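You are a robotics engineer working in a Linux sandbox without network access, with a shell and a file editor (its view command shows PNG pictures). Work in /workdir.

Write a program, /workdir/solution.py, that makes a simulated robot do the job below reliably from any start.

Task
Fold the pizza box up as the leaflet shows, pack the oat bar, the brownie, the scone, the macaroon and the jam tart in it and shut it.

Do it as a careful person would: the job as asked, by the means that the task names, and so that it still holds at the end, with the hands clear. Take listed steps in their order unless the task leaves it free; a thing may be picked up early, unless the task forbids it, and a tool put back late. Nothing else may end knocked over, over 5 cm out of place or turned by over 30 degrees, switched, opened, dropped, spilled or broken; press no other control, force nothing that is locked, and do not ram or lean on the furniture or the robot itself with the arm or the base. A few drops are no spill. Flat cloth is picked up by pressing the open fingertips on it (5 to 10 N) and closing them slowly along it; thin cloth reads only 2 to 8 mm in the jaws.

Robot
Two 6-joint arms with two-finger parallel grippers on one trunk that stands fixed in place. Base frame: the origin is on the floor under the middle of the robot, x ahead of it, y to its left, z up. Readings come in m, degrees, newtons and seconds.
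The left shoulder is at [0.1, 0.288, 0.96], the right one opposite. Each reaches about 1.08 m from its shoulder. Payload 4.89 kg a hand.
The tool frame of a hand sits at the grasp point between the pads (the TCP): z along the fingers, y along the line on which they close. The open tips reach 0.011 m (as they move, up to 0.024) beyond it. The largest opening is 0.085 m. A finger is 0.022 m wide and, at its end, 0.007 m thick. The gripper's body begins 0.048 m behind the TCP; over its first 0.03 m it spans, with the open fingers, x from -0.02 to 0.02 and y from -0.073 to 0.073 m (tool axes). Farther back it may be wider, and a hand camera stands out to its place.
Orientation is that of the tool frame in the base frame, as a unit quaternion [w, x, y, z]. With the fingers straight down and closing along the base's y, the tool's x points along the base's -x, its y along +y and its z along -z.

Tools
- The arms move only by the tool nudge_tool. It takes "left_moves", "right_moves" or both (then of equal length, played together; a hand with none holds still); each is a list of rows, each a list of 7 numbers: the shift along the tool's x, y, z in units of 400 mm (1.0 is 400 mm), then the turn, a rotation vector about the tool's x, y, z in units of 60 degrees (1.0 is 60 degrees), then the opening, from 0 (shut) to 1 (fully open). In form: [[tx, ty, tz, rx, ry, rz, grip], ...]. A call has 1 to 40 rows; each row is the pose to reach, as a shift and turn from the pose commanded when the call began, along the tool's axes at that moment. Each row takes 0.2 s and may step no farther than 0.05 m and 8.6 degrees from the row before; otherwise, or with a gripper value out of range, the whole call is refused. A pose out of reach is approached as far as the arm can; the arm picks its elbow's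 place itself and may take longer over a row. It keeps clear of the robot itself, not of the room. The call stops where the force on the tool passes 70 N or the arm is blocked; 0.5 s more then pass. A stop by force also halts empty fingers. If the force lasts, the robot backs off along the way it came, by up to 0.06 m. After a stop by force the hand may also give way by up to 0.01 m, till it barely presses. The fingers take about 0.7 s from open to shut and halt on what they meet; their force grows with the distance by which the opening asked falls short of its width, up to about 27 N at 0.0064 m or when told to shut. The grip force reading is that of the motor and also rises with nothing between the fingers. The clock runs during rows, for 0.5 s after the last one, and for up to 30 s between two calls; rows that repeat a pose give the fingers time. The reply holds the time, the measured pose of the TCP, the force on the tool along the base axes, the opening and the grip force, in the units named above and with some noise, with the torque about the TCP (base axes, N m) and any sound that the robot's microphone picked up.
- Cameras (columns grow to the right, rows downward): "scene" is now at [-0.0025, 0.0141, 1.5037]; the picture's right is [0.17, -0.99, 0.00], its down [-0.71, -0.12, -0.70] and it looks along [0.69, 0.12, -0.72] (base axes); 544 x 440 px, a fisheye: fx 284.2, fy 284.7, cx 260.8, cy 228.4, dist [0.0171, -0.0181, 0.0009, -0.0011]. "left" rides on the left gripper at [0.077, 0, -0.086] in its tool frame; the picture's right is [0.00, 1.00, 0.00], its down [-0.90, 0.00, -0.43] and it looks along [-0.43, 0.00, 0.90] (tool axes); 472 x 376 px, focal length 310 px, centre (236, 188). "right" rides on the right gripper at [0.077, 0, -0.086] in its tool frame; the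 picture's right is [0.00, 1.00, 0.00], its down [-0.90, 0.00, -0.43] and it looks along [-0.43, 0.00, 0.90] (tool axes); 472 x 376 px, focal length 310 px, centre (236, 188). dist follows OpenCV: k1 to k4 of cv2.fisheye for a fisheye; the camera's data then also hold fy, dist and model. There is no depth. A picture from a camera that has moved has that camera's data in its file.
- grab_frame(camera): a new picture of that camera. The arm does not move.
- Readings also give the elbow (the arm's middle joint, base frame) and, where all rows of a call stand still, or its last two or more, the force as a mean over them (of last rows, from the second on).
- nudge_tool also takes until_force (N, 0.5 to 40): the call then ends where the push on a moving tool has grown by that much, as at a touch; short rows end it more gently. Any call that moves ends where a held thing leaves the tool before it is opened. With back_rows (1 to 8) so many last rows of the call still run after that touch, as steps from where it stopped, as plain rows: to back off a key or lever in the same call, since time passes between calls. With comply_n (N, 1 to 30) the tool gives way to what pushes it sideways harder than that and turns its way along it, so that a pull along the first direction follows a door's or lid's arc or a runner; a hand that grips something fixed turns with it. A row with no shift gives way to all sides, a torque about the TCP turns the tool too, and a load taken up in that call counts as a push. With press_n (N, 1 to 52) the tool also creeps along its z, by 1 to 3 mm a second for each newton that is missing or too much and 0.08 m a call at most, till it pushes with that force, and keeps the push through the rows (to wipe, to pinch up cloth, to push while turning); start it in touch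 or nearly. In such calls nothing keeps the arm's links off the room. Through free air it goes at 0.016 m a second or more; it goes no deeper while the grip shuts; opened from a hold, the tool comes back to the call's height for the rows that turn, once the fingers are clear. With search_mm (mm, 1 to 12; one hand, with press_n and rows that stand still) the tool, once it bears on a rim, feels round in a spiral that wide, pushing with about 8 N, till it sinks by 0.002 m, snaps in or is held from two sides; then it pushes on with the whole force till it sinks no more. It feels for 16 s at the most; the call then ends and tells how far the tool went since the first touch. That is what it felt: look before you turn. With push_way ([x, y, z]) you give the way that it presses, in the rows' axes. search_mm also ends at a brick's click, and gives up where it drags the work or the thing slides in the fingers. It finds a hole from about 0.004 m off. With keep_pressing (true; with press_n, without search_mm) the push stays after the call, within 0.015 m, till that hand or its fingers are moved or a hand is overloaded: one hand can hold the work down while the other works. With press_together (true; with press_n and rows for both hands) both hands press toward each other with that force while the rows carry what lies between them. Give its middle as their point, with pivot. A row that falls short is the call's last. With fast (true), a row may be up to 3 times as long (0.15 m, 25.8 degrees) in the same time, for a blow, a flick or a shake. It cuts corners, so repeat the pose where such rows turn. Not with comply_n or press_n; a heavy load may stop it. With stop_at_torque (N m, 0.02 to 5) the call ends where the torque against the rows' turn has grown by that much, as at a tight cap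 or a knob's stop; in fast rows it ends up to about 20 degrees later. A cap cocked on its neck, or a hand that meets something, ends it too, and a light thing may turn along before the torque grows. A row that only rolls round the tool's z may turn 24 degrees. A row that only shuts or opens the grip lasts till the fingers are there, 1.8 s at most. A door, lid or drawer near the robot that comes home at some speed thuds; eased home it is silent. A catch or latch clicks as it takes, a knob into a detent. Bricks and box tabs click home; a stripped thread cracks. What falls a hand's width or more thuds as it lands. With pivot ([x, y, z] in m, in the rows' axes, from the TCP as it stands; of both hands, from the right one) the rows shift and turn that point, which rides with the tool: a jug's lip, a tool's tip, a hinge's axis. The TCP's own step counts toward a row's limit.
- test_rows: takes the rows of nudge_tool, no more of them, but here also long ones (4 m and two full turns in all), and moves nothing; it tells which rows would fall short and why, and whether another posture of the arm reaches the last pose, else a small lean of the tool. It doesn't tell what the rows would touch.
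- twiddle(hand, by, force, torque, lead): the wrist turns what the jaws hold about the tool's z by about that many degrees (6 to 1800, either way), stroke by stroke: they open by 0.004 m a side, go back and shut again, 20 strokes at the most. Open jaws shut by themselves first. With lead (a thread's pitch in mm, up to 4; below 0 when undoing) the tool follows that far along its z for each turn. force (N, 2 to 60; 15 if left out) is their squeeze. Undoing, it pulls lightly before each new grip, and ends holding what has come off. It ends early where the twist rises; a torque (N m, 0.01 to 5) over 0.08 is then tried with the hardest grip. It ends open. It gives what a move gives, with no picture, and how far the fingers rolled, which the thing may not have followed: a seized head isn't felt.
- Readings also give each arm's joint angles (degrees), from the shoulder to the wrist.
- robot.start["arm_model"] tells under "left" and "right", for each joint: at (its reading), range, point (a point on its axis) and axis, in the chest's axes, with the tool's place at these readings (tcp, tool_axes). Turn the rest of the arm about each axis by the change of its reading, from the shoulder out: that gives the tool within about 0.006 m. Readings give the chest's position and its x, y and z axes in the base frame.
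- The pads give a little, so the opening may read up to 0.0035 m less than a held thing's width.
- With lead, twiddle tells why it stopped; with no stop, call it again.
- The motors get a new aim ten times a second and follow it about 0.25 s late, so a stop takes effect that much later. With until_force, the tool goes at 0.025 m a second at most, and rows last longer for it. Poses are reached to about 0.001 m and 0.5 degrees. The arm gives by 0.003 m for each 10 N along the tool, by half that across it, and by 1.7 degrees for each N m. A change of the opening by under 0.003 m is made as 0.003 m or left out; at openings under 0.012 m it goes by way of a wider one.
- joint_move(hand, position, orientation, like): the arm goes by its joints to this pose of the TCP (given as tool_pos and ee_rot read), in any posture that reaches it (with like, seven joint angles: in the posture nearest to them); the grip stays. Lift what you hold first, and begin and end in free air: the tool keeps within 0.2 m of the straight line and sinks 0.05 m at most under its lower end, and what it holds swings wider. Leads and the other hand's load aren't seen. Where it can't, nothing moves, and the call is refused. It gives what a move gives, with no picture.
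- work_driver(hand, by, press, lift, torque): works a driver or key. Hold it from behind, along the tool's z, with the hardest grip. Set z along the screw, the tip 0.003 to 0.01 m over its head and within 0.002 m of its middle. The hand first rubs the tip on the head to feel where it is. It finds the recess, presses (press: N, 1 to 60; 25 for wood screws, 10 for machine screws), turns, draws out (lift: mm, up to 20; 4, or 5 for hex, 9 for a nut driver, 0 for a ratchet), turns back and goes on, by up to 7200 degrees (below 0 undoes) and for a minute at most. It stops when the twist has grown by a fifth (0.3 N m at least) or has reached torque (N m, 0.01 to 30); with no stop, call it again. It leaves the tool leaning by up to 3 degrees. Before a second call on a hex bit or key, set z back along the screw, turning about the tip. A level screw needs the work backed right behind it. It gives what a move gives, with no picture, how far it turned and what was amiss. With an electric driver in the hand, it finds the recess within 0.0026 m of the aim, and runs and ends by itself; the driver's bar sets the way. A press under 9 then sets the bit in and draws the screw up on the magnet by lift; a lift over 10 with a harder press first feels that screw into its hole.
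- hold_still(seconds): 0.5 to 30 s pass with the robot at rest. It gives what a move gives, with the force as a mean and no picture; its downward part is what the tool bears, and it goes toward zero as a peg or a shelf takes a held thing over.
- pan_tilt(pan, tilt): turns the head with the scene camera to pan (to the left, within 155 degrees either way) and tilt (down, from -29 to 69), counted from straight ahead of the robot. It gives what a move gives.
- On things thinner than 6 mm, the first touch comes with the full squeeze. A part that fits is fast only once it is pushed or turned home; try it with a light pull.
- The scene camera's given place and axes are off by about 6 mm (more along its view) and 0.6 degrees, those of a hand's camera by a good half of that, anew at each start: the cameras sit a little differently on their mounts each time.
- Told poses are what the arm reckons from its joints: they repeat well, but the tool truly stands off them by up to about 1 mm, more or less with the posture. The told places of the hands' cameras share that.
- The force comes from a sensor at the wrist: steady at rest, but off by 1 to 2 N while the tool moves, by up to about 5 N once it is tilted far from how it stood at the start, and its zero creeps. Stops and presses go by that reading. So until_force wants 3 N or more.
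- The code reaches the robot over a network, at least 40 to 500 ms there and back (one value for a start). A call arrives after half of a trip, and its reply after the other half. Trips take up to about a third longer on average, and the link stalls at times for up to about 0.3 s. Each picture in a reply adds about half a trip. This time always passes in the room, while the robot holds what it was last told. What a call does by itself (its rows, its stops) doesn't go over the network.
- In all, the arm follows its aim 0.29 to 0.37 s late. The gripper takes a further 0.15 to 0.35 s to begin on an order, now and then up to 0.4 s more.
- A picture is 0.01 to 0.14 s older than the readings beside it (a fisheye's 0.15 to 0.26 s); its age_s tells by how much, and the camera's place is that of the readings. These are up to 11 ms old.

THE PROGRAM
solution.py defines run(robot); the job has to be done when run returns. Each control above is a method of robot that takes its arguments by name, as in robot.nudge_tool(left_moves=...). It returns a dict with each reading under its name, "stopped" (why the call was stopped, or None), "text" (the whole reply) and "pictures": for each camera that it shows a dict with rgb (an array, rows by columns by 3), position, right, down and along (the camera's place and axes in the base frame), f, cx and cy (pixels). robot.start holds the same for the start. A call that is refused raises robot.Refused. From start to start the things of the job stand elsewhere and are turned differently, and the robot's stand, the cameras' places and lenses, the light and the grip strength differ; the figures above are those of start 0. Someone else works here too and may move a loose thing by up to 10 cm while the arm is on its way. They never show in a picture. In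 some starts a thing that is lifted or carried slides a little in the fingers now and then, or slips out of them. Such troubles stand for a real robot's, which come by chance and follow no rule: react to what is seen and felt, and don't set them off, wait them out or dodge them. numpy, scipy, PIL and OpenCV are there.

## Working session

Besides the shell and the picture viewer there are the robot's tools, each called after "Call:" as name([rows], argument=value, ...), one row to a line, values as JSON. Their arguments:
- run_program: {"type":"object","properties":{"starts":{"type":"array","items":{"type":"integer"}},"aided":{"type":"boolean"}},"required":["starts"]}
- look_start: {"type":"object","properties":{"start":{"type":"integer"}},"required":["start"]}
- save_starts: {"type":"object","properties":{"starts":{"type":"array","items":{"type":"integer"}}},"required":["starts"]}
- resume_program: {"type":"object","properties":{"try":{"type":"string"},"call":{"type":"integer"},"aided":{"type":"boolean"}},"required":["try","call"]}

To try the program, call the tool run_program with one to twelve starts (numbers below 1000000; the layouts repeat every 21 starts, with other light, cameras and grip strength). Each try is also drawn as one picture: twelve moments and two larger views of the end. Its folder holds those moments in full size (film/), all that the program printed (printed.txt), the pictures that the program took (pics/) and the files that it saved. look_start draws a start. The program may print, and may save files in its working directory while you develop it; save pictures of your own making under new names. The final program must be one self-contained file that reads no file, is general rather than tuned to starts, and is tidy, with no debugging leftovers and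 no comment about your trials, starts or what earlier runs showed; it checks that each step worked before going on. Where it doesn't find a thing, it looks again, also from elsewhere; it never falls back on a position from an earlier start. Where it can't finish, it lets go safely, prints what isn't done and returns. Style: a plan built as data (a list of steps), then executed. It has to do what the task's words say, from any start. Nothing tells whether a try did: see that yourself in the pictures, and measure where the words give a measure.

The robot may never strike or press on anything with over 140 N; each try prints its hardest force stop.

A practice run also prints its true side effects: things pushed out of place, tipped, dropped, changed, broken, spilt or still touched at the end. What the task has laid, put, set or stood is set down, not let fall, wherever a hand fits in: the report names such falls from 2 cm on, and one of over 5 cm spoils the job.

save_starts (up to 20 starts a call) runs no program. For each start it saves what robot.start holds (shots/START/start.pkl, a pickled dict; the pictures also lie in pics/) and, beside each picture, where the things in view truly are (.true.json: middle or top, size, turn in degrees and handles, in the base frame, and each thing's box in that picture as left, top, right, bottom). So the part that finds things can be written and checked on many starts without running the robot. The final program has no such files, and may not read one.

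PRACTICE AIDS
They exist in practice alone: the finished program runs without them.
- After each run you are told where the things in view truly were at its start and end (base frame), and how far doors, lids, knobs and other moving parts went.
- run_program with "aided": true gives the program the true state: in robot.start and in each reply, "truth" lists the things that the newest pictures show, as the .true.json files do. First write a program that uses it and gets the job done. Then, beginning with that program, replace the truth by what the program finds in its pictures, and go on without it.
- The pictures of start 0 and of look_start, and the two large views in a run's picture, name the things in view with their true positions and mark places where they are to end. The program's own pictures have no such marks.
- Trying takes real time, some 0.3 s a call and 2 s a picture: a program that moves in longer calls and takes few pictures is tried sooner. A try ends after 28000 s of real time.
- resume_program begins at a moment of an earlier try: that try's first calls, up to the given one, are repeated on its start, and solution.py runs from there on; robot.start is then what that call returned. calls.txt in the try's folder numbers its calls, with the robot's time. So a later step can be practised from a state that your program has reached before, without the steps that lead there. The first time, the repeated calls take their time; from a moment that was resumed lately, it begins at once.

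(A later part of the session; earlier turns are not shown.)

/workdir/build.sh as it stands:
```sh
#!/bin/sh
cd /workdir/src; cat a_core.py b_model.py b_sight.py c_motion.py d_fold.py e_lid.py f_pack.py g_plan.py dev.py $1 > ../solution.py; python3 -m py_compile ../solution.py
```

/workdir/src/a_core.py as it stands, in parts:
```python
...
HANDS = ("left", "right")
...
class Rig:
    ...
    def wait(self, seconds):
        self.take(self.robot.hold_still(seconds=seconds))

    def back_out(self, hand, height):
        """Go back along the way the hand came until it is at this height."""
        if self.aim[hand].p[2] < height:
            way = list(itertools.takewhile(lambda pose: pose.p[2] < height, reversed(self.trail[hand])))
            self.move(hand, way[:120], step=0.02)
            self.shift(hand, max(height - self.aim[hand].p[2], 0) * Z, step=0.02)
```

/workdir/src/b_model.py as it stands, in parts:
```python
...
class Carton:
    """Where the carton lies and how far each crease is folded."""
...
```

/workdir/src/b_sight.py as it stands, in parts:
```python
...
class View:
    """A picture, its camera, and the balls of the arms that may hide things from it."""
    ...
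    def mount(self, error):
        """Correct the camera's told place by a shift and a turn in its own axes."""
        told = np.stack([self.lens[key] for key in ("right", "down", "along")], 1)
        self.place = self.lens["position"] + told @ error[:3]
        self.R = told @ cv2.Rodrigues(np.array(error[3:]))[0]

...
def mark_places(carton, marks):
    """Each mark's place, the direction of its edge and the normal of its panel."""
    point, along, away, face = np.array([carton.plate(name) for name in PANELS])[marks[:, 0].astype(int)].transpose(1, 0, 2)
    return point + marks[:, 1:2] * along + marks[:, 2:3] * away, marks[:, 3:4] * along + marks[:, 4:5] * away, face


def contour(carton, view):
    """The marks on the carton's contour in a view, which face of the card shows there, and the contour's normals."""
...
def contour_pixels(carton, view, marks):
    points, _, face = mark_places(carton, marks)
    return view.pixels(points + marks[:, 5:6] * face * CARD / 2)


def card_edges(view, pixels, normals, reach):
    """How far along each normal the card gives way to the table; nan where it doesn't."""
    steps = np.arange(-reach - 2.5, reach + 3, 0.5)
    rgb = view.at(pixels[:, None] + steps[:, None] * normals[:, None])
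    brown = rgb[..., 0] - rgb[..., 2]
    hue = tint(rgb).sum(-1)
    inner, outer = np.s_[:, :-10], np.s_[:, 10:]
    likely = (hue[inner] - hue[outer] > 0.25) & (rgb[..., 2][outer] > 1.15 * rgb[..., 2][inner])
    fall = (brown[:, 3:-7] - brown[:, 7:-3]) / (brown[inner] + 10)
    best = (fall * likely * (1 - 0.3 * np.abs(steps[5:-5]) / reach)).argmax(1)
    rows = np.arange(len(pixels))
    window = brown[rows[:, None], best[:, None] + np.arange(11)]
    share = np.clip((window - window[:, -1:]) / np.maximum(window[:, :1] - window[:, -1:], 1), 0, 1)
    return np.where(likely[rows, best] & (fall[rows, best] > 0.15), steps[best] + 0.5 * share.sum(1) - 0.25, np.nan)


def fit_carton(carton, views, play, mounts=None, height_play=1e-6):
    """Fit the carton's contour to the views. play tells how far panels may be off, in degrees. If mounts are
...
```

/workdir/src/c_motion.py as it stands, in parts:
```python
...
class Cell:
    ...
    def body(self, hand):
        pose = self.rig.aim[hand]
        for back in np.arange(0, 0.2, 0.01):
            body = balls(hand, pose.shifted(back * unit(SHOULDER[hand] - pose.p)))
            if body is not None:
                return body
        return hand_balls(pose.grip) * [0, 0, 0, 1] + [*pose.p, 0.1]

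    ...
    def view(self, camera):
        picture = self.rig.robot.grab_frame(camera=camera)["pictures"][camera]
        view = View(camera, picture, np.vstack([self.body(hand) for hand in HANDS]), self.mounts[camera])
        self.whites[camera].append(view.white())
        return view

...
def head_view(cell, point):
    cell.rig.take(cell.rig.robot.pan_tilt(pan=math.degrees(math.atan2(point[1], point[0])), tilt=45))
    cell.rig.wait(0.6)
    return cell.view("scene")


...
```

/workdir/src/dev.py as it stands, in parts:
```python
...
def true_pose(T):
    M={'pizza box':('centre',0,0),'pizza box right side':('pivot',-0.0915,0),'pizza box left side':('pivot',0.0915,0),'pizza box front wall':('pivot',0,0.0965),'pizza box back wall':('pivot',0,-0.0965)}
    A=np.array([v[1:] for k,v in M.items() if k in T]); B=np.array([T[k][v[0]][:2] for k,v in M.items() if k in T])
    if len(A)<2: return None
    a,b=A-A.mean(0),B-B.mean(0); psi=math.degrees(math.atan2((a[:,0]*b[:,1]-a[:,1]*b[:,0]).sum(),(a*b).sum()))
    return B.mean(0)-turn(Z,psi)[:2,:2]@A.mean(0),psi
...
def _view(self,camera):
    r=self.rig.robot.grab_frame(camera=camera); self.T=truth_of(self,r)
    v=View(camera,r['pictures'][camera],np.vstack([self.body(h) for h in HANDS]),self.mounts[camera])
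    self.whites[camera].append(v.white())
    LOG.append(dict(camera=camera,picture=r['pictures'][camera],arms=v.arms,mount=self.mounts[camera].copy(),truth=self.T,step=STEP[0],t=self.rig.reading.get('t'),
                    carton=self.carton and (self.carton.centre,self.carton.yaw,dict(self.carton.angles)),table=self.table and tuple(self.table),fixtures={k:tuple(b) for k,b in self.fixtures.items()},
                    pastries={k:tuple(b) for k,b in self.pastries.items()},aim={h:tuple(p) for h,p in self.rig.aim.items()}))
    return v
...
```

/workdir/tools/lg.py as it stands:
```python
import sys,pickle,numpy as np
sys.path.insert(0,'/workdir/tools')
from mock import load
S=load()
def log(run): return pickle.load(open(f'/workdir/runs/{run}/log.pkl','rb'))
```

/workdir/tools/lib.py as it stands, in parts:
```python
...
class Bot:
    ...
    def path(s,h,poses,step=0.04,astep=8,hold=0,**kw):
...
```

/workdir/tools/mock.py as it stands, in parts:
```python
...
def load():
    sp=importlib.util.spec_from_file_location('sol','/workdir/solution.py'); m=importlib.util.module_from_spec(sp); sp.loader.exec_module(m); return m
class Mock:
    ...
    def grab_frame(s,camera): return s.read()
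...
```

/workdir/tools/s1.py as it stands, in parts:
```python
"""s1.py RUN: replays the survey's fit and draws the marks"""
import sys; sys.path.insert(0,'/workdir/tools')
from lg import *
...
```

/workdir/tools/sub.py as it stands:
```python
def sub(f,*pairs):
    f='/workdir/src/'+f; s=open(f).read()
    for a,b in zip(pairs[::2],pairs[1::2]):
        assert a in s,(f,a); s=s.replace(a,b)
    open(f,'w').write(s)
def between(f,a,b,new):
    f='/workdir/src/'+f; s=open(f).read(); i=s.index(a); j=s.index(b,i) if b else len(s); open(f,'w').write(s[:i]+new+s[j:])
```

```bash
cd /workdir && cat src/d_fold.py; ls runs | tail -20
```

```text
# ---------------------------------------------------------------- folding the tray

GIVE = 0.00036     # how far the arm yields sideways, in m for each N
KEEPS = 0.59       # the share of a fold that stays once the card has sprung back
FLIPS = (1, -1)


def finger_axes(out, outward, sideways, flip):
    """Tool axes that turn the shut fingers' narrow side toward a crease, and their cost."""
    z = -Z - out * math.tan(math.radians(outward)) - cross(Z, out) * math.tan(math.radians(sideways))
    return axes(z, flip * out), 0.0004 * abs(outward) + 0.0003 * abs(sideways)


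def lift_edge(cell, name, alongs, spots, to=55):
    """Pry a flat panel off the table: push on its edge toward the crease and take it up by friction."""
    rig, length = cell.rig, PANELS[name].length

    def stroke(carton, along, *lean):
        crease, out, _ = carton.crease(name, along)
        R, cost = finger_axes(out, *lean)
        sideways = cross(Z, out)
        edge = crease + out * length - Z * CARD / 2 - sideways * (R[:, 2] @ sideways) * tip_depth(0)
        pose = Pose(edge + out * tip_reach(R, -out) + Z * tip_reach(R, -Z), R)
        return 2 * cost + 0.001 * alongs.index(along), [
            pose.shifted(0.008 * out + 0.08 * Z), pose.shifted(0.008 * out), pose.shifted(length * (swing(out, Z, to)[0] - out))]

    hand, _, poses = cell.together(stroke, [alongs, (0, -8, 5), (0, -12, 12, -24, 24, -34, 34), FLIPS], spots,
                                   with_children(name), [{name: to}])
    out = cell.carton.crease(name)[1]

    def along_arc(start, radius, angles, **options):
        rig.move(hand, [start.shifted(radius * (swing(out, Z, a)[0] - out)) for a in angles], **options)
        return (rig.force(hand) - idle) @ swing(out, Z, angles[-1])[0]

    for below in (0.005, 0.0, 0.005, 0.0):
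        rig.move(hand, [poses[1].shifted(0.006 * Z)], step=0.025)
        if rig.shift(hand, -0.011 * Z, step=0.001, until_force=4):
            rig.shift(hand, 0.0004 * Z, dwell=1)
        else:
            rig.shift(hand, (0.005 - below) * Z, dwell=1)
        idle = rig.force(hand)
        if not rig.shift(hand, -0.016 * out, step=0.001, until_force=4):
            raise Failed(f"the edge of the {name} was not felt")
        rig.shift(hand, -13 * GIVE * out - 0.0012 * Z, step=0.002, dwell=2)
        push = (rig.force(hand) - idle) @ out
        rig.shift(hand, -(17 - push) * GIVE * out, step=0.002, dwell=2)
        start = rig.aim[hand]
        radius = length - (rig.place(hand) - start.p) @ out
        borne = along_arc(start, radius, (5, 11, 18, 25), dwell=1)
        note("pried", name, hand, round(push, 1), round(borne, 1))
        if borne > 3:
            more = max(14 - borne, 0) * GIVE
            borne = along_arc(start.shifted(-more * out), radius - more, np.linspace(30, to, 6), dwell=7)
            note("lifted", round(borne, 1))
        rig.shift(hand, 0.025 * out + 0.005 * Z, step=0.02)
        if borne > 3:
            cell.rise(hand)
            cell.carton = cell.carton.folded({name: 20})
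            return
        rig.settle(hand)
    raise Failed(f"the {name} did not come up with the finger")


def behind_panel(R, crease, out, length, angle, lap, table):
    """The pose in which the shut fingers bear on the outer face of a panel that stands at this angle."""
    away, face = swing(out, Z, angle)
    up, along = -R[:, 2], cross(Z, out)
    up = unit(up - along * (up @ along))
    point = crease + length * away - face * CARD / 2 - lap * (up if up @ face > 0 else away)
    corners = tip_corners(R)
    p = point - corners[np.argmax(corners @ (face - out if angle < 90 else face))]
    p -= along * ((p + R[:, 2] * tip_depth(0) - crease) @ along)
    p[2] = max(p[2], table + CARD / 2 + tip_reach(R, -Z))
    return Pose(p, R)


def push_over(cell, name, alongs, spots, to):
    """Push a lifted panel well past the upright and keep it there, so that it springs back to about upright."""
    rig, begin = cell.rig, np.clip(cell.carton.angles[name] - 12, 8, 45)

    def arc(carton, along, R, angles):
        crease, out, _ = carton.crease(name, along)
        return [behind_panel(R, crease, out, PANELS[name].length, a, 0.01, cell.top) for a in angles]

    def stroke(carton, along, *lean):
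        out = carton.crease(name)[1]
        R, cost = finger_axes(out, *lean)
        poses = arc(carton, along, R, (begin, 60, 90, 115, to))
        first = poses[0].shifted(0.008 * out)
        return cost + 0.001 * alongs.index(along), [first.shifted(0.075 * Z), first, *poses, poses[2].shifted(0.05 * Z)]

    hand, (along, *_), poses = cell.together(stroke, [alongs, (0, -12, 15, 28), (0, -15, 15, -28, 28), FLIPS], spots,
                                             with_children(name), either(name, 60, 90, 115, to))
    idle = rig.force(hand)
    rig.move(hand, [poses[1], *arc(cell.carton, along, poses[0].R, np.arange(to, begin, -5)[::-1])], step=0.02, dwell=1)
    borne = np.linalg.norm(rig.force(hand) - idle)
    note("pushed", name, hand, round(borne, 1))
    probe(cell)
    rig.wait(9)
    rig.move(hand, arc(cell.carton, along, poses[0].R, np.arange(to, 69, -8)), step=0.025)
    cell.rise(hand)
    cell.carton = cell.carton.folded({name: KEEPS * (to - 4) if borne > 1.8 else 0})


def fold_up(cell, name, alongs, spots, to):
    """Fold a panel that lies on the table up to about a right angle."""
    for extra in (0, 4, 6):
        if cell.carton.angles[name] < 12:
            lift_edge(cell, name, alongs, spots)
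        push_over(cell, name, alongs, spots, to + extra)
        cell.look(focus=(0, np.clip(spots[0][1], -0.16, 0)), watch=either(name, 68, 50, 20, 0))
        if cell.carton.angles[name] > KEEPS * to - 8:
            return
    raise Failed(f"the {name} does not stay up")


def fold_ear(cell, name, spots, to):
    """Pinch an ear from above and turn it about its crease."""
    rig, side, now = cell.rig, PANELS[name].parent, cell.carton.angles[name]

    def pinch(carton, angle, flip, grip=0.0, over=0.0):
        upright = carton.folded({side: np.clip(carton.angles[side], 86, 89.5)})
        crease, out, inner = upright.crease(name)
        up, away = upright.plate(side)[2], swing(out, inner, angle)[0]
        return Pose(crease + 0.038 * away + (0.013 + tip_depth(0) + over) * up, axes(-up, flip * away), grip)

    def stroke(carton, flip):
        return 0.0, [pinch(carton, now, flip, 0.55, 0.045), pinch(carton, now, flip, 0.55),
                     *(pinch(carton, a, flip) for a in (45, 80, 115, to)), pinch(carton, 92, flip, 0.25, 0.045)]

    hand, (flip,), poses = cell.together(stroke, [FLIPS], spots, with_children(side), either(name, now, 90, to))
    if rig.move(hand, [poses[1]], step=0.005, until_force=6):
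        raise Failed(f"the fingers came down on the {name}")
    rig.grip(hand, 0)
    if not 0.001 < rig.width(hand) < 0.006:
        raise Failed(f"the {name} is not between the fingers")
    rig.move(hand, [pinch(cell.carton, a, flip) for a in np.linspace(now, to, 20)])
    note("ear", name, hand, rig.width(hand), rig.force(hand))
    probe(cell)
    rig.wait(9)
    held = 0.001 < rig.width(hand) < 0.006
    rig.move(hand, [pinch(cell.carton, a, flip) for a in np.linspace(to, 92, 9)])
    rig.grip(hand, 0.25)
    rig.move(hand, [poses[-1]], step=0.025)
    if not held:
        raise Failed(f"the {name} slipped out of the fingers")
    cell.carton = cell.carton.folded({name: KEEPS * to})


def wall_state(wall, roll):
    return {"front wall": wall, "wall top": roll / 3, "inner wall": roll * 2 / 3}


FRONT = [*with_children("front wall"), "near front ear", "far front ear"]


def raise_front(cell, spots):
    """Get under the inner wall, stand the front wall up against the ears and start the roll."""
    rig = cell.rig
    states = [(0, 16), (10, 20), (20, 22), (35, 24), (50, 25), (65, 25), (80, 25), (90, 30), (91, 50), (91, 70), (91, 90)]
    if cell.carton.angles["inner wall"] < 12:
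        lift_edge(cell, "inner wall", (0,), spots)

    def arc(carton, R):
        return [behind_panel(R, carton.folded(wall_state(wall, roll)).crease("inner wall")[0], carton.y,
                             PANELS["inner wall"].length, wall + roll, 0.012, cell.top) for wall, roll in states]

    def stroke(carton, outward, *lean):
        R, cost = finger_axes(carton.y, outward, *lean)
        poses = arc(carton, R)
        first = poses[0].shifted(0.012 * carton.y)
        return cost - 0.0008 * outward, [first.shifted(0.08 * Z), first, *poses[::2], poses[-1].shifted(0.06 * Z)]

    hand, _, poses = cell.together(stroke, [(22, 10), (0, -15, 15, -28, 28), FLIPS], spots, FRONT,
                                   [wall_state(*state) for state in states[::3]])
    way, idle = arc(cell.carton, poses[0].R), rig.force(hand)
    rig.move(hand, [poses[1]], step=0.025)
    rig.move(hand, way, step=0.006, dwell=1)
    borne = np.linalg.norm(rig.force(hand) - idle)
    note("front", hand, round(borne, 1))
    probe(cell)
    rig.move(hand, [*way[-2:3:-1], way[4].shifted(0.02 * cell.carton.y + 0.03 * Z)], step=0.02)
    cell.rise(hand)
    if borne < 2:
        raise Failed("the front wall was not felt")
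    cell.carton = cell.carton.folded(wall_state(49, 36))


def top_press(carton, x, lean, back, roll):
    """A push down on the top of the front wall with the shut fingertips."""
    R = axes(turn(carton.x, back) @ leaning(carton.x, lean), turn(Z, roll) @ carton.y)
    corners = tip_corners(R)
    lowest = corners[corners[:, 2] < corners[:, 2].min() + 0.004].mean(0)
    pose = Pose(carton.at(x, 0.092, 0.05) - lowest * [1, 1, 0] + Z * tip_reach(R, -Z), R)
    return 0.0001 * abs(lean) + 0.0004 * abs(back) + 0.002 * (roll % 180 > 0), [pose.shifted(0.05 * Z), pose]


def roll_wall(cell, spots):
    """Roll the inner wall over with one finger while the other backs the front wall, squeeze it and click it home."""
    rig, wide = cell.rig, 0.47

    def astride(carton, R, x, y, z, grip):
        """Fingers on both sides of the front wall, the outer pad at y and the tips at height z."""
        tips = carton.at(x, y - grip * STROKE / 2, z)
        return Pose(tips - carton.x * (R[:, 2] @ carton.x) * tip_depth(grip) + Z * tip_reach(R, -Z, grip), R, grip)

    def on_inner_wall(carton, R, x, wall, roll):
        point, _, away, face = carton.folded(wall_state(wall, roll)).plate("inner wall")
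        touch = point + 0.032 * away - face * CARD / 2 - carton.centre
        return astride(carton, R, x, touch @ carton.y + 0.007 + wide * STROKE, touch[2], wide)

    def presses(hand, pinch):
        """The other hand's pushes on the wall's top that keep clear of this hand's pinch."""
        body = balls(hand, pinch)
        gaps = [(score, option, ball_gap(swept, body)) for score, option, swept in tops[OTHER[hand]]]
        return sorted(((score + 1.5 * min(gap, ROOMY), option) for score, option, gap in gaps if gap > 0.005),
                      key=lambda entry: -entry[0])

    def stroke(carton, x, lean, flip):
        R = axes(leaning(carton.x, lean), flip * carton.x)
        first = on_inner_wall(carton, R, x, 45, 40).shifted(0.01 * carton.y)
        pinch = astride(carton, R, x, 0.099, 0.013, 0.14)
        helped = [presses(hand, pinch) for hand in HANDS if roll_of(hand, pinch) is not None]
        cost = 0.0005 * abs(lean) - min((found[0][0] if found else -1 for found in helped), default=-1)
        return cost, [first.shifted(0.03 * Z), first, on_inner_wall(carton, R, x, 90, 70),
                      astride(carton, R, x, 0.0995, 0.026, wide), pinch]

    places = [x for x in (-0.07, -0.048, 0.048, 0.07) if cell.table.local(cell.carton.at(x, 0.09))[0] > 0.005]
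    tops = {hand: cell.rank(cell.options(top_press, [places, (0, -15, 15, -28, 28, -40, 40), (0, -10, 10), (0, 90, 180, 270)],
                                         [hand]), []) for hand in HANDS}
    hand, (x, _, _), poses = cell.together(stroke, [(0.04, 0.02, -0.02), (0, -12, 12), FLIPS], spots, FRONT,
                                           [wall_state(90, 90)])
    carton, R, helpers = cell.carton, poses[0].R, presses(hand, poses[-1])
    if not helpers:
        raise Failed("the other hand cannot get at the wall's top")
    rig.move(hand, [poses[1], *(on_inner_wall(carton, R, x, *s) for s in ((55, 50), (70, 55), (85, 60), (90, 70)))], step=0.008)
    rig.move(hand, [astride(carton, R, x, 0.0995, z, wide) for z in (0.055, 0.026)], step=0.003, dwell=2)
    rig.move(hand, [astride(carton, R, x, 0.099, 0.026, grip) for grip in np.linspace(wide, 0.14, 22)], dwell=4)
    rig.move(hand, [poses[-1]], step=0.004)
    rig.grip(hand, 0)
    note("rolled", hand, x, rig.width(hand), rig.force(hand))
    probe(cell)
    cell.carton = carton.folded(wall_state(90, 180))
    try:
        if not 0.007 < rig.width(hand) < 0.012:
            raise Failed("the inner wall did not roll over")
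        click_home(cell, hand, helpers[0][1].choice)
    except Failed:
        cell.carton = carton.folded(wall_state(51, 100))
        raise
    finally:
        rig.grip(hand, 0.4)
        cell.rise(hand)
    walls = ("near side", "far side", "near front ear", "far front ear", *with_children("front wall"))
    cell.carton = carton.folded(dict.fromkeys(walls, 90.0))


def click_home(cell, pinching, choice):
    """Push the top of the pinched front wall down until its tabs are in their slots."""
    rig, hand, clicks = cell.rig, OTHER[pinching], cell.rig.clicks
    above, pose = top_press(cell.carton, *choice)[1]
    cell.let_go()
    cell.join(hand, above)
    rig.move(hand, [pose.shifted(0.008 * Z)], step=0.02)
    for grip, newtons in ((0, 30), (0, 50), (0.125, 52), (0.125, 15), (0, 52), (0.125, 52)):
        rig.grip(pinching, grip, dwell=2)
        rig.press(hand, newtons, keep_pressing=True)
        note("top", grip, newtons, rig.place(hand)[2] - pose.p[2], rig.width(pinching), rig.clicks - clicks)
        if rig.clicks >= clicks + 2:
            break
    probe(cell)
    rig.shift(hand, 0.05 * Z, step=0.015)
    if rig.clicks < clicks + 2:
        raise Failed("the tabs did not click home")
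034_start10
034_start20
035_start20
036_start20
037_start20
038_start10
039_start10
040_start10
041_start14
042_start10
042_start20
043_start31
044_start20
045_start20
046_start20
047_start2
047_start3
047_start4
047_start5
047_start6
```

```bash
cd /workdir && cat > /tmp/e.py <<'EOF'
import sys; sys.path.insert(0,'/workdir/tools')
from sub import *
sub('a_core.py','''    def back_out(self, hand, height):''','''    def picture(self, camera):
        """A picture taken once arm and head have come to rest."""
        self.wait(0.6)
        return self.robot.grab_frame(camera=camera)["pictures"][camera]

    def back_out(self, hand, height):''')
sub('c_motion.py','''        picture = self.rig.robot.grab_frame(camera=camera)["pictures"][camera]
        view = View(camera, picture, np.vstack([self.body(hand) for hand in HANDS]), self.mounts[camera])
''','''        view = View(camera, self.rig.picture(camera), np.vstack([self.body(hand) for hand in HANDS]), self.mounts[camera])
''','''tilt=45))
    cell.rig.wait(0.6)
''','''tilt=45))
''')
sub('dev.py',"    r=self.rig.robot.grab_frame(camera=camera); self.T","    self.rig.wait(0.6); r=self.rig.robot.grab_frame(camera=camera); self.T")
sub('b_sight.py',"(brown[inner] + 10)","(np.maximum(brown[inner], 0) + 10)")
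EOF
python3 /tmp/e.py && ./build.sh exp.py
```

```text
(no output)
```

Call:
run_program(starts=[5], aided=true)

```text
start 5: the program ran to its end; ended at 64 s after 27 calls; force stops 0; side effects: none; picture: runs/048_start5/film.png
truly, at the start (base frame, m): pizza box middle [0.785, 0.035, 0.741], turned -175.0 degrees; oat bar middle [0.769, 0.463, 0.76], turned 128.0 degrees; pizza box inside top [0.786, 0.033, 0.743], turned -175.0 degrees; brownie middle [0.836, 0.389, 0.762], turned 48.0 degrees; scone middle [0.805, 0.547, 0.763], turned 62.0 degrees; macaroon middle [0.866, 0.484, 0.763], turned -48.0 degrees; jam tart middle [0.924, 0.417, 0.76], turned -48.0 degrees; pizza box right back ear middle [0.68, -0.096, 0.741], turned to 0.0 degrees (shut 90.0, open 0.0); pizza box right side middle [0.669, 0.025, 0.741], turned to 0.0 degrees (shut 90.0, open 0.0); pizza box right lid wing middle [0.701, -0.215, 0.741], turned to 0.0 degrees (shut 90.0, open 0.0); pizza box back wall middle [0.796, -0.086, 0.741], turned to -0.0 degrees (shut 90.0, open 0.0); pizza box right front ear middle [0.658, 0.147, 0.741], turned to -0.0 degrees (shut 90.0, open 0.0); pizza box lid middle [0.807, -0.202, 0.741], turned to 0.0 degrees (shut 90.0, open 0.0); pizza box front wall middle [0.775, 0.156, 0.741], turned to -0.0 degrees (shut 90.0, open 0.0); pizza box left back ear middle [0.912, -0.075, 0.741], turned to 0.0 degrees (shut 90.0, open 0.0); pizza box wall top middle [0.772, 0.185, 0.741], turned to -0.0 degrees (shut 90.0, open 0.0)
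truly, at the end (base frame, m): pizza box middle [0.785, 0.035, 0.741], turned -175.0 degrees; oat bar middle [0.769, 0.463, 0.76], turned 128.0 degrees; pizza box inside top [0.786, 0.033, 0.743], turned -175.0 degrees; brownie middle [0.836, 0.389, 0.762], turned 48.0 degrees; scone middle [0.805, 0.547, 0.763], turned 62.0 degrees; macaroon middle [0.866, 0.484, 0.763], turned -48.0 degrees; jam tart middle [0.924, 0.417, 0.76], turned -48.0 degrees; pizza box back wall middle [0.796, -0.086, 0.741], turned to -0.0 degrees (shut 90.0, open 0.0); pizza box left back ear middle [0.912, -0.075, 0.741], turned to 0.0 degrees (shut 90.0, open 0.0); pizza box right back ear middle [0.68, -0.096, 0.741], turned to 0.0 degrees (shut 90.0, open 0.0); pizza box left side middle [0.902, 0.045, 0.741], turned to 0.0 degrees (shut 90.0, open 0.0); leaflet middle [1.034, 0.03, 0.888], turned -90.0 degrees; pizza box right side middle [0.669, 0.025, 0.741], turned to 0.0 degrees (shut 90.0, open 0.0); pizza box lid middle [0.807, -0.202, 0.741], turned to 0.0 degrees (shut 90.0, open 0.0); pizza box left lid wing middle [0.913, -0.196, 0.741], turned to 0.0 degrees (shut 90.0, open 0.0); pizza box right lid wing middle [0.701, -0.215, 0.741], turned to 0.0 degrees (shut 90.0, open 0.0)
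truly, parts that move: pizza box right back ear turns from 90 (shut) to 0 (open) degrees: 0 at the start, 0 to 0 on the way, 0 at the end; pizza box right side turns from 90 (shut) to 0 (open) degrees: 0 at the start, 0 to 0 on the way, 0 at the end; pizza box right lid wing turns from 90 (shut) to 0 (open) degrees: 0 at the start, 0 to 0 on the way, 0 at the end; pizza box back wall turns from 90 (shut) to 0 (open) degrees: -0 at the start, -0 to -0 on the way, -0 at the end; pizza box right front ear turns from 90 (shut) to 0 (open) degrees: -0 at the start, -0 to -0 on the way, -0 at the end; pizza box lid turns from 90 (shut) to 0 (open) degrees: 0 at the start, 0 to 0 on the way, 0 at the end; pizza box front wall turns from 90 (shut) to 0 (open) degrees: -0 at the start, -0 to -0 on the way, -0 at the end; pizza box left back ear turns from 90 (shut) to 0 (open) degrees: 0 at the start, 0 to 0 on the way, 0 at the end
T0 c0 find the blank
find the blank: the views of the blank do not agree
Not done: find the blank; pack the brownie; pack the scone; pack the jam tart
```

```bash
cd /workdir && cat tools/s1.py; cat runs/048_start5/trace.txt | cut -c1-200; python3 tools/s1.py 048_start5
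```

```text
"""s1.py RUN: replays the survey's fit and draws the marks"""
import sys; sys.path.insert(0,'/workdir/tools')
from lg import *
from PIL import Image,ImageDraw
L=[e for e in log(sys.argv[1]) if e['step'].startswith('find')]; k=[i for i,e in enumerate(L) if e['camera']!='scene'][0]
V=[S.View(e['camera'],e['picture'],e['arms'],np.zeros(6)) for e in L[k-1:k+6]]
cell=S.Cell.__new__(S.Cell); cell.mounts={c:np.zeros(6) for c in('left','right','scene')}; cell.carton=S.Carton(*L[k]['carton'])
cell.carton,matches=S.fit_carton(cell.carton,V,{},cell.mounts,height_play=0.01); S.measure_room(cell,V[0]); print(cell.carton.centre,cell.carton.yaw,cell.table,cell.table.local(cell.fixtures['leaflet'].centre),cell.fixtures['leaflet'].half)
W=Image.new('RGB',(472*3,376*2))
for i,(v,m,h) in enumerate(matches[1:]):
    a,b=cell.telling(cell.carton,v,m); print(i,h[a].sum(),a.sum(),h[b].sum(),b.sum(),cell.agrees(cell.carton,[(v,m,h)]))
    im=Image.fromarray(np.asarray(v.lens['rgb'],np.uint8)); d=ImageDraw.Draw(im)
    for q,hh,t in zip(S.contour_pixels(cell.carton,v,m),h,a|b): d.ellipse([q[0]-1,q[1]-1,q[0]+1,q[1]+1],fill=(0,255,0) if hh else (255,0,0) if t else (0,0,255))
    W.paste(im,(472*(i%3),376*(i//3)))
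W.save('/workdir/view/a.png')
print({k:(v*1000).round(1) for k,v in cell.mounts.items()})
tp=S.true_pose({a:b for e in L for a,b in e['truth'].items()}); true=S.Carton([*tp[0],0.74],tp[1]); print('true',tp)
for v in V[1:]:
    v.mount(np.zeros(6)); c,m=S.fit_carton(true,[v],{}); print(v.name,v.lens['age_s'],(v.R.T@(c.centre-true.centre)*1000).round(1),round(c.yaw-true.yaw,2),m[0][2].mean().round(2))
== find the blank
1 1.9 left survey n5  p[0.504, 0.5025, 1.2402] F[-0.4, 0.0, -0.7] w0.0851 g0.0 oF[0.0, 0.0, 0.0]  
2 4.1 right survey n6  p[0.5965, -0.0806, 1.2403] F[-0.4, -0.1, 0.1] w0.0851 g0.0 oF[-0.0, -0.0, -1.0]  
3 5.7 pan_tilt head_view<survey
4 7.1 hold_still wait<_view<head_view<survey
5  grab_frame _view<head_view<survey
6 9.5 pan_tilt head_view<survey
7 11.0 hold_still wait<_view<head_view<survey
8  grab_frame _view<head_view<survey
9 16.7 left join<travel<survey n18  p[0.7356, 0.0177, 0.9514] F[0.2, 0.1, -0.4] w0.0851 g0.0 oF[-0.0, -0.0, 0.0]  
10 18.2 hold_still wait<_view<survey
11  grab_frame _view<survey
12 24.3 left join<travel<survey n23  p[0.8562, 0.054, 0.9513] F[-0.3, 0.4, -0.7] w0.0851 g0.0 oF[-0.0, -0.0, 0.0]  
13 25.8 hold_still wait<_view<survey
14  grab_frame _view<survey
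15 34.6 left join<travel<survey n36  p[0.8023, -0.0458, 0.9521] F[-0.1, 0.0, 0.9] w0.0851 g0.0 oF[-0.0, -0.0, 0.0]  
16 36.0 hold_still wait<_view<survey
17  grab_frame _view<survey
18 41.4 left park<make_way<survey n18  p[0.4395, 0.4202, 1.0398] F[-0.5, 0.4, 0.0] w0.0851 g0.0 oF[-0.0, -0.0, 0.0]  
19 44.4 right join<travel<survey n10  p[0.7355, 0.019, 0.9522] F[-0.5, -0.3, 0.9] w0.0851 g0.0 oF[0.0, 0.0, -1.0]  
20 45.9 hold_still wait<_view<survey
21  grab_frame _view<survey
22 51.7 right join<travel<survey n21  p[0.8477, -0.0145, 0.9543] F[-1.0, 0.0, 0.5] w0.0851 g0.0 oF[-0.0, 0.0, -1.0]  
23 53.1 hold_still wait<_view<survey
24  grab_frame _view<survey
25 61.7 right join<travel<survey n35  p[0.8023, -0.0455, 0.952] F[0.2, 0.2, 0.4] w0.0851 g0.1 oF[-0.0, -0.0, -1.0]  
26 63.1 hold_still wait<_view<survey
27  grab_frame _view<survey
[0.78616446 0.03600509 0.73997672] 5.161281293672669 Table(corner=array([ 0.62856265, -0.54136476,  0.73997672]), inward=array([ 0.99999157,  0.00410638, -0.        ]), length=np.float64(1.184), depth=np.float64(0.4734645633131814)) [0.40846456 0.5725     0.16      ] [0.065  0.2425 0.16  ]
0 23 42 93 94 True
1 25 44 98 104 True
2 36 47 88 88 True
3 33 46 84 89 True
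4 36 48 40 88 False
5 22 29 51 85 True
{'left': array([ 0.4,  0.1,  7.1,  2. ,  3.7, -5.4]), 'right': array([ 1.4,  4. , -6.2, -5.4,  3. ,  6.5]), 'scene': array([ 1.5,  5.4,  1. , -3.6,  2.1,  0.8])}
true (array([0.7854, 0.035 ]), 5.029911764988968)
left 0.102 [ 3.9 -1.8 -0.9] -0.26 0.45
left 0.113 [-5.2 -5.3 -2.5] -0.06 0.44
left 0.105 [-5.3  6.4  3.1] -0.24 0.53
right 0.104 [-5.3 -1.1 -0.5] 0.42 0.36
right 0.107 [-2.4 -1.7  0.2] 0.37 0.47
right 0.125 [ 1.6 -9.9 -4.7] 0.44 0.52
```

View /workdir/view/a.png

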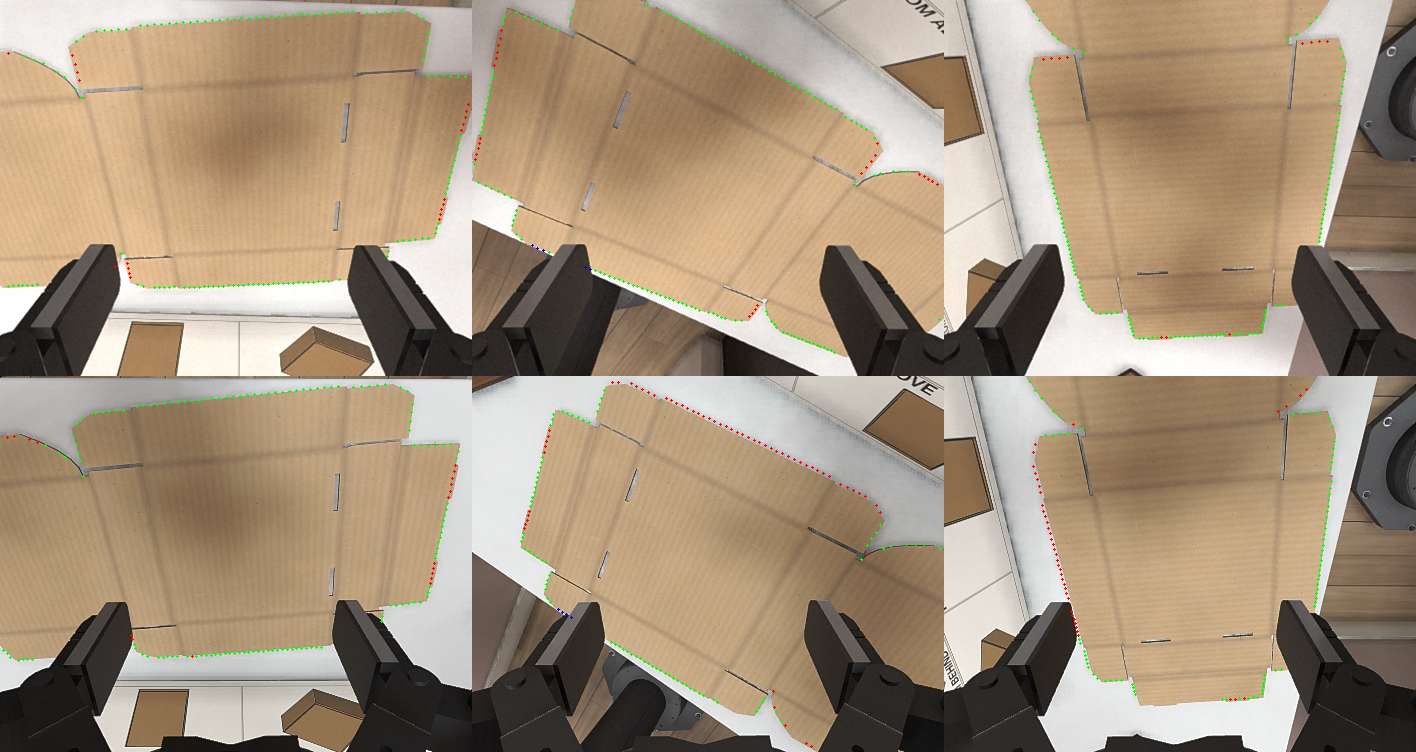

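```bash
cd /workdir && python3 - <<'EOF'
import pickle,glob,numpy as np
for s in range(40):
    d=pickle.load(open(f'shots/{s}/start.pkl','rb'))
    print(s,[ (c[0],p['rgb'].shape[:2],round(p['f']),round(p.get('fy',0)),round(p['cx']),round(p['cy']),p.get('model'),p.get('dist')) for c,p in d['pictures'].items() if c!='right' or s<8])
print(d['pictures']['left'].keys())
EOF
```

```text
0 [('s', (440, 544), 284, 285, 261, 228, 'fisheye', array([ 0.0171, -0.0181,  0.0009, -0.0011])), ('r', (376, 472), 310, 0, 236, 188, None, None), ('l', (376, 472), 310, 0, 236, 188, None, None)]
1 [('s', (440, 544), 284, 285, 261, 228, 'fisheye', array([ 0.0171, -0.0181,  0.0009, -0.0011])), ('r', (376, 472), 310, 0, 236, 188, None, None), ('l', (376, 472), 310, 0, 236, 188, None, None)]
2 [('s', (440, 544), 284, 285, 261, 228, 'fisheye', array([ 0.0171, -0.0181,  0.0009, -0.0011])), ('r', (376, 472), 310, 0, 236, 188, None, None), ('l', (376, 472), 310, 0, 236, 188, None, None)]
3 [('s', (440, 544), 284, 285, 261, 228, 'fisheye', array([ 0.0171, -0.0181,  0.0009, -0.0011])), ('r', (376, 472), 310, 0, 236, 188, None, None), ('l', (376, 472), 310, 0, 236, 188, None, None)]
4 [('s', (440, 544), 284, 285, 261, 228, 'fisheye', array([ 0.0171, -0.0181,  0.0009, -0.0011])), ('r', (376, 472), 310, 0, 236, 188, None, None), ('l', (376, 472), 310, 0, 236, 188, None, None)]
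5 [('s', (440, 544), 284, 285, 261, 228, 'fisheye', array([ 0.0171, -0.0181,  0.0009, -0.0011])), ('r', (376, 472), 310, 0, 236, 188, None, None), ('l', (376, 472), 310, 0, 236, 188, None, None)]
6 [('s', (440, 544), 284, 285, 261, 228, 'fisheye', array([ 0.0171, -0.0181,  0.0009, -0.0011])), ('r', (376, 472), 310, 0, 236, 188, None, None), ('l', (376, 472), 310, 0, 236, 188, None, None)]
7 [('s', (440, 544), 284, 285, 261, 228, 'fisheye', array([ 0.0171, -0.0181,  0.0009, -0.0011])), ('r', (376, 472), 310, 0, 236, 188, None, None), ('l', (376, 472), 310, 0, 236, 188, None, None)]
8 [('s', (440, 544), 284, 285, 261, 228, 'fisheye', array([ 0.0171, -0.0181,  0.0009, -0.0011])), ('l', (376, 472), 310, 0, 236, 188, None, None)]
9 [('s', (440, 544), 284, 285, 261, 228, 'fisheye', array([ 0.0171, -0.0181,  0.0009, -0.0011])), ('l', (376, 472), 310, 0, 236, 188, None, None)]
10 [('s', (440, 544), 284, 285, 261, 228, 'fisheye', array([ 0.0171, -0.0181,  0.0009, -0.0011])), ('l', (376, 472), 310, 0, 236, 188, None, None)]
11 [('s', (440, 544), 284, 285, 261, 228, 'fisheye', array([ 0.0171, -0.0181,  0.0009, -0.0011])), ('l', (376, 472), 310, 0, 236, 188, None, None)]
12 [('s', (440, 544), 284, 285, 261, 228, 'fisheye', array([ 0.0171, -0.0181,  0.0009, -0.0011])), ('l', (376, 472), 310, 0, 236, 188, None, None)]
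13 [('s', (440, 544), 284, 285, 261, 228, 'fisheye', array([ 0.0171, -0.0181,  0.0009, -0.0011])), ('l', (376, 472), 310, 0, 236, 188, None, None)]
14 [('s', (440, 544), 284, 285, 261, 228, 'fisheye', array([ 0.0171, -0.0181,  0.0009, -0.0011])), ('l', (376, 472), 310, 0, 236, 188, None, None)]
15 [('s', (440, 544), 284, 285, 261, 228, 'fisheye', array([ 0.0171, -0.0181,  0.0009, -0.0011])), ('l', (376, 472), 310, 0, 236, 188, None, None)]
16 [('s', (440, 544), 284, 285, 261, 228, 'fisheye', array([ 0.0171, -0.0181,  0.0009, -0.0011])), ('l', (376, 472), 310, 0, 236, 188, None, None)]
17 [('s', (440, 544), 284, 285, 261, 228, 'fisheye', array([ 0.0171, -0.0181,  0.0009, -0.0011])), ('l', (376, 472), 310, 0, 236, 188, None, None)]
18 [('s', (440, 544), 284, 285, 261, 228, 'fisheye', array([ 0.0171, -0.0181,  0.0009, -0.0011])), ('l', (376, 472), 310, 0, 236, 188, None, None)]
19 [('s', (440, 544), 284, 285, 261, 228, 'fisheye', array([ 0.0171, -0.0181,  0.0009, -0.0011])), ('l', (376, 472), 310, 0, 236, 188, None, None)]
20 [('s', (440, 544), 284, 285, 261, 228, 'fisheye', array([ 0.0171, -0.0181,  0.0009, -0.0011])), ('l', (376, 472), 310, 0, 236, 188, None, None)]
21 [('s', (440, 544), 284, 285, 261, 228, 'fisheye', array([ 0.0171, -0.0181,  0.0009, -0.0011])), ('l', (376, 472), 310, 0, 236, 188, None, None)]
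22 [('s', (440, 544), 284, 285, 261, 228, 'fisheye', array([ 0.0171, -0.0181,  0.0009, -0.0011])), ('l', (376, 472), 310, 0, 236, 188, None, None)]
23 [('s', (440, 544), 284, 285, 261, 228, 'fisheye', array([ 0.0171, -0.0181,  0.0009, -0.0011])), ('l', (376, 472), 310, 0, 236, 188, None, None)]
24 [('s', (440, 544), 284, 285, 261, 228, 'fisheye', array([ 0.0171, -0.0181,  0.0009, -0.0011])), ('l', (376, 472), 310, 0, 236, 188, None, None)]
25 [('s', (440, 544), 284, 285, 261, 228, 'fisheye', array([ 0.0171, -0.0181,  0.0009, -0.0011])), ('l', (376, 472), 310, 0, 236, 188, None, None)]
26 [('s', (440, 544), 284, 285, 261, 228, 'fisheye', array([ 0.0171, -0.0181,  0.0009, -0.0011])), ('l', (376, 472), 310, 0, 236, 188, None, None)]
27 [('s', (440, 544), 284, 285, 261, 228, 'fisheye', array([ 0.0171, -0.0181,  0.0009, -0.0011])), ('l', (376, 472), 310, 0, 236, 188, None, None)]
28 [('s', (440, 544), 284, 285, 261, 228, 'fisheye', array([ 0.0171, -0.0181,  0.0009, -0.0011])), ('l', (376, 472), 310, 0, 236, 188, None, None)]
29 [('s', (440, 544), 284, 285, 261, 228, 'fisheye', array([ 0.0171, -0.0181,  0.0009, -0.0011])), ('l', (376, 472), 310, 0, 236, 188, None, None)]
30 [('s', (440, 544), 284, 285, 261, 228, 'fisheye', array([ 0.0171, -0.0181,  0.0009, -0.0011])), ('l', (376, 472), 310, 0, 236, 188, None, None)]
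31 [('s', (440, 544), 284, 285, 261, 228, 'fisheye', array([ 0.0171, -0.0181,  0.0009, -0.0011])), ('l', (376, 472), 310, 0, 236, 188, None, None)]
32 [('s', (440, 544), 284, 285, 261, 228, 'fisheye', array([ 0.0171, -0.0181,  0.0009, -0.0011])), ('l', (376, 472), 310, 0, 236, 188, None, None)]
33 [('s', (440, 544), 284, 285, 261, 228, 'fisheye', array([ 0.0171, -0.0181,  0.0009, -0.0011])), ('l', (376, 472), 310, 0, 236, 188, None, None)]
34 [('s', (440, 544), 284, 285, 261, 228, 'fisheye', array([ 0.0171, -0.0181,  0.0009, -0.0011])), ('l', (376, 472), 310, 0, 236, 188, None, None)]
35 [('s', (440, 544), 284, 285, 261, 228, 'fisheye', array([ 0.0171, -0.0181,  0.0009, -0.0011])), ('l', (376, 472), 310, 0, 236, 188, None, None)]
36 [('s', (440, 544), 284, 285, 261, 228, 'fisheye', array([ 0.0171, -0.0181,  0.0009, -0.0011])), ('l', (376, 472), 310, 0, 236, 188, None, None)]
37 [('s', (440, 544), 284, 285, 261, 228, 'fisheye', array([ 0.0171, -0.0181,  0.0009, -0.0011])), ('l', (376, 472), 310, 0, 236, 188, None, None)]
38 [('s', (440, 544), 284, 285, 261, 228, 'fisheye', array([ 0.0171, -0.0181,  0.0009, -0.0011])), ('l', (376, 472), 310, 0, 236, 188, None, None)]
39 [('s', (440, 544), 284, 285, 261, 228, 'fisheye', array([ 0.0171, -0.0181,  0.0009, -0.0011])), ('l', (376, 472), 310, 0, 236, 188, None, None)]
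dict_keys(['position', 'right', 'down', 'along', 'f', 'cx', 'cy', 'age_s', 'rgb'])
```

```bash
cd /workdir && cat > tools/c1.py <<'EOF'
"""c1.py RUN...: which camera model explains the survey views"""
import sys; sys.path.insert(0,'/workdir/tools')
from lg import *
from scipy.optimize import least_squares
for run in sys.argv[1:]:
    L=[e for e in log(run) if e['step'].startswith('find')]
    tp=S.true_pose({a:b for e in L for a,b in e['truth'].items()}); true=S.Carton([*tp[0],0.74],tp[1])
    for cam in S.HANDS:
        V=[S.View(e['camera'],e['picture'],e['arms'],np.zeros(6)) for e in L if e['camera']==cam][:3]
        M=[]
        for v in V:
            # free per-view fit to get matches
            m={cam:np.zeros(6)}; c,mm=S.fit_carton(true,[v],{},m,height_play=0.01)
            marks=S.contour(c,v); px=S.contour_pixels(c,v,marks); off=S.card_edges(v,px,marks[:,6:],3); ok=np.isfinite(off)
            P,_,face=S.mark_places(true,marks); P=P+marks[:,5:6]*face*S.CARD/2
            M.append((v,P[ok],marks[ok,6:],(px*marks[:,6:]).sum(1)[ok]+off[ok]))
        def res(x,mode):
            out=[]
            for i,(v,P,n,t) in enumerate(M):
                v.mount(x[:6]); s=(P+(x[10+3*i:13+3*i] if 'v' in mode else 0)-v.place)@v.R; u=s[:,:2]/s[:,2:]
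                r2=(u**2).sum(1)[:,None]
                q=u*(1+('k' in mode)*x[7]*r2)*310*(1+('f' in mode)*x[6])+[236,188]+('c' in mode)*x[8:10]*310
                out.append((q*n).sum(1)-t)
            return np.concatenate(out+[x[:6]*10,x[6:10],x[10:]*100])
        line=f'{run} {cam[0]}'
        for mode in ('','f','k','fk','fkc','v'):
            r=least_squares(res,np.zeros(19),args=(mode,),loss='soft_l1',f_scale=0.5,x_scale=0.01)
            line+=f"\n   {mode:4s} med {np.median(np.abs(r.fun[:-19])):.2f} p90 {np.percentile(np.abs(r.fun[:-19]),90):.2f} {(r.x[:10]*1000).round(1).tolist()} {(r.x[10:]*1000).round(1).tolist() if 'v' in mode else ''}"
        print(line)
EOF
python3 tools/c1.py 048_start5 047_start6 047_start2
```

```text
048_start5 l
        med 1.01 p90 2.12 [0.0, -1.1, 8.0, -0.7, 5.2, -3.2, 0.0, 0.0, 0.0, 0.0] 
   f    med 0.88 p90 2.10 [-0.1, -4.4, -7.5, -11.7, 5.1, -2.7, 51.7, 0.0, 0.0, 0.0] 
   k    med 0.90 p90 2.06 [0.2, -1.0, 6.4, -0.0, 5.0, -2.8, 0.0, 12.8, 0.0, 0.0] 
   fk   med 0.71 p90 2.40 [0.0, -4.1, -9.5, -10.6, 5.1, -2.3, 52.5, 14.1, 0.0, 0.0] 
   fkc  med 0.76 p90 2.01 [1.0, -30.7, 187.9, 279.9, 3.7, -3.0, -608.9, 2.4, -0.1, -213.1] 
   v    med 0.28 p90 1.62 [1.8, -0.2, 7.3, 1.6, 0.2, -4.0, -0.0, 0.0, -0.0, -0.0] [1.1, 0.8, -0.3, 1.4, 0.8, 0.5, 0.9, 0.4, -0.2]
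048_start5 r
        med 0.63 p90 1.89 [2.7, 3.4, -7.6, -6.3, -0.5, 7.7, 0.0, 0.0, 0.0, 0.0] 
   f    med 0.59 p90 1.63 [4.9, 1.6, -23.2, -13.4, -5.7, 7.1, 50.0, 0.0, 0.0, 0.0] 
   k    med 0.36 p90 1.58 [1.8, 5.0, -12.0, -2.1, 1.9, 7.7, 0.0, 45.8, 0.0, 0.0] 
   fk   med 0.29 p90 1.36 [3.5, 4.0, -23.5, -6.5, -2.2, 7.1, 36.7, 44.6, 0.0, 0.0] 
   fkc  med 0.30 p90 1.36 [3.1, 4.6, -26.2, -11.4, -3.8, 7.1, 44.1, 44.1, -3.0, 7.3] 
   v    med 0.28 p90 1.61 [1.5, 4.0, -8.4, -4.6, 2.3, 8.9, 0.0, -0.0, 0.0, 0.0] [-0.6, 1.8, -0.0, -0.3, 2.3, 0.5, -0.3, 1.4, 0.1]
047_start6 l
        med 1.32 p90 3.01 [3.3, -4.8, 0.8, -6.7, -15.1, -2.3, 0.0, 0.0, 0.0, 0.0] 
   f    med 0.98 p90 2.89 [-1.5, -14.5, -31.8, -33.8, -3.1, -2.8, 107.4, 0.0, 0.0, 0.0] 
   k    med 1.33 p90 2.96 [3.2, -4.7, 0.3, -6.5, -14.7, -2.1, 0.0, 3.3, 0.0, 0.0] 
   fk   med 0.92 p90 2.83 [-1.0, -14.2, -35.3, -33.1, -4.0, -3.0, 112.4, 18.3, 0.0, 0.0] 
   fkc  med 0.52 p90 2.33 [-6.8, -7.8, -76.8, -95.7, 17.5, -0.6, 213.7, 75.9, 11.4, 106.7] 
   v    med 0.33 p90 1.13 [-0.9, -3.2, 0.2, -2.4, -6.1, -0.0, 0.0, 0.0, -0.0, 0.0] [1.9, 0.3, 0.4, 1.8, -0.3, 0.3, 1.6, -0.5, -0.2]
047_start6 r
        med 0.50 p90 1.46 [-0.4, -0.6, 1.9, -1.0, 0.9, -1.3, 0.0, 0.0, 0.0, 0.0] 
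   f    med 0.51 p90 1.47 [-0.3, -0.8, 0.8, -1.7, 0.7, -1.3, 3.4, 0.0, 0.0, 0.0] 
   k    med 0.39 p90 1.07 [-1.3, 1.7, -3.2, 5.2, 3.1, -2.0, 0.0, 49.2, 0.0, 0.0] 
   fk   med 0.36 p90 1.18 [-1.7, 2.8, 1.5, 8.8, 4.3, -2.0, -15.6, 50.6, 0.0, 0.0] 
   fkc  med 0.32 p90 1.14 [-0.8, 2.0, 3.3, 11.7, 5.7, -2.2, -20.3, 49.1, 4.4, -5.5] 
   v    med 0.27 p90 1.52 [-1.0, -0.8, 1.0, -0.8, 2.0, -1.1, -0.0, 0.0, 0.0, 0.0] [-0.7, 1.4, 0.6, -0.3, 1.7, 0.2, -0.3, 1.3, -0.6]
047_start2 l
        med 0.36 p90 1.51 [-1.3, 1.0, -0.1, -2.3, -2.5, 0.8, 0.0, 0.0, 0.0, 0.0] 
   f    med 0.36 p90 1.52 [-1.3, 1.1, 0.3, -2.0, -2.5, 0.8, -1.1, 0.0, 0.0, 0.0] 
   k    med 0.31 p90 1.49 [-1.3, 1.6, -2.5, -0.5, -2.5, 0.6, 0.0, 22.3, 0.0, 0.0] 
   fk   med 0.28 p90 1.43 [-1.3, 0.8, -7.6, -3.3, -2.3, 0.4, 14.9, 26.7, 0.0, 0.0] 
   fkc  med 0.28 p90 1.43 [-0.4, 1.1, -11.0, -7.7, -1.5, 0.2, 24.0, 29.6, 3.6, 5.7] 
   v    med 0.33 p90 1.65 [-0.8, 1.8, -0.5, 0.0, -4.0, 1.0, 0.0, 0.0, -0.0, 0.0] [0.3, 0.3, -0.3, 0.1, 0.4, 0.6, 0.2, 0.0, -0.3]
047_start2 r
        med 0.57 p90 1.48 [0.9, -4.8, -2.5, -6.0, -2.1, 2.9, 0.0, 0.0, 0.0, 0.0] 
   f    med 0.59 p90 1.52 [1.3, -5.1, -4.6, -7.1, -3.2, 2.9, 6.3, 0.0, 0.0, 0.0] 
   k    med 0.29 p90 1.38 [0.4, -2.4, -7.1, 0.4, -0.6, 2.9, 0.0, 44.8, 0.0, 0.0] 
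   fk   med 0.29 p90 1.38 [0.4, -2.4, -7.1, 0.4, -0.6, 2.9, -0.0, 44.8, 0.0, 0.0] 
   fkc  med 0.28 p90 1.41 [0.1, -2.9, -2.7, 7.4, 0.5, 2.9, -12.4, 44.3, 0.1, -9.1] 
   v    med 0.25 p90 1.74 [0.9, -4.7, -2.8, -5.6, -2.5, 2.0, -0.0, 0.0, 0.0, -0.0] [-0.4, 0.6, -0.5, -0.3, 0.6, 0.4, -0.1, 0.6, 0.2]
```

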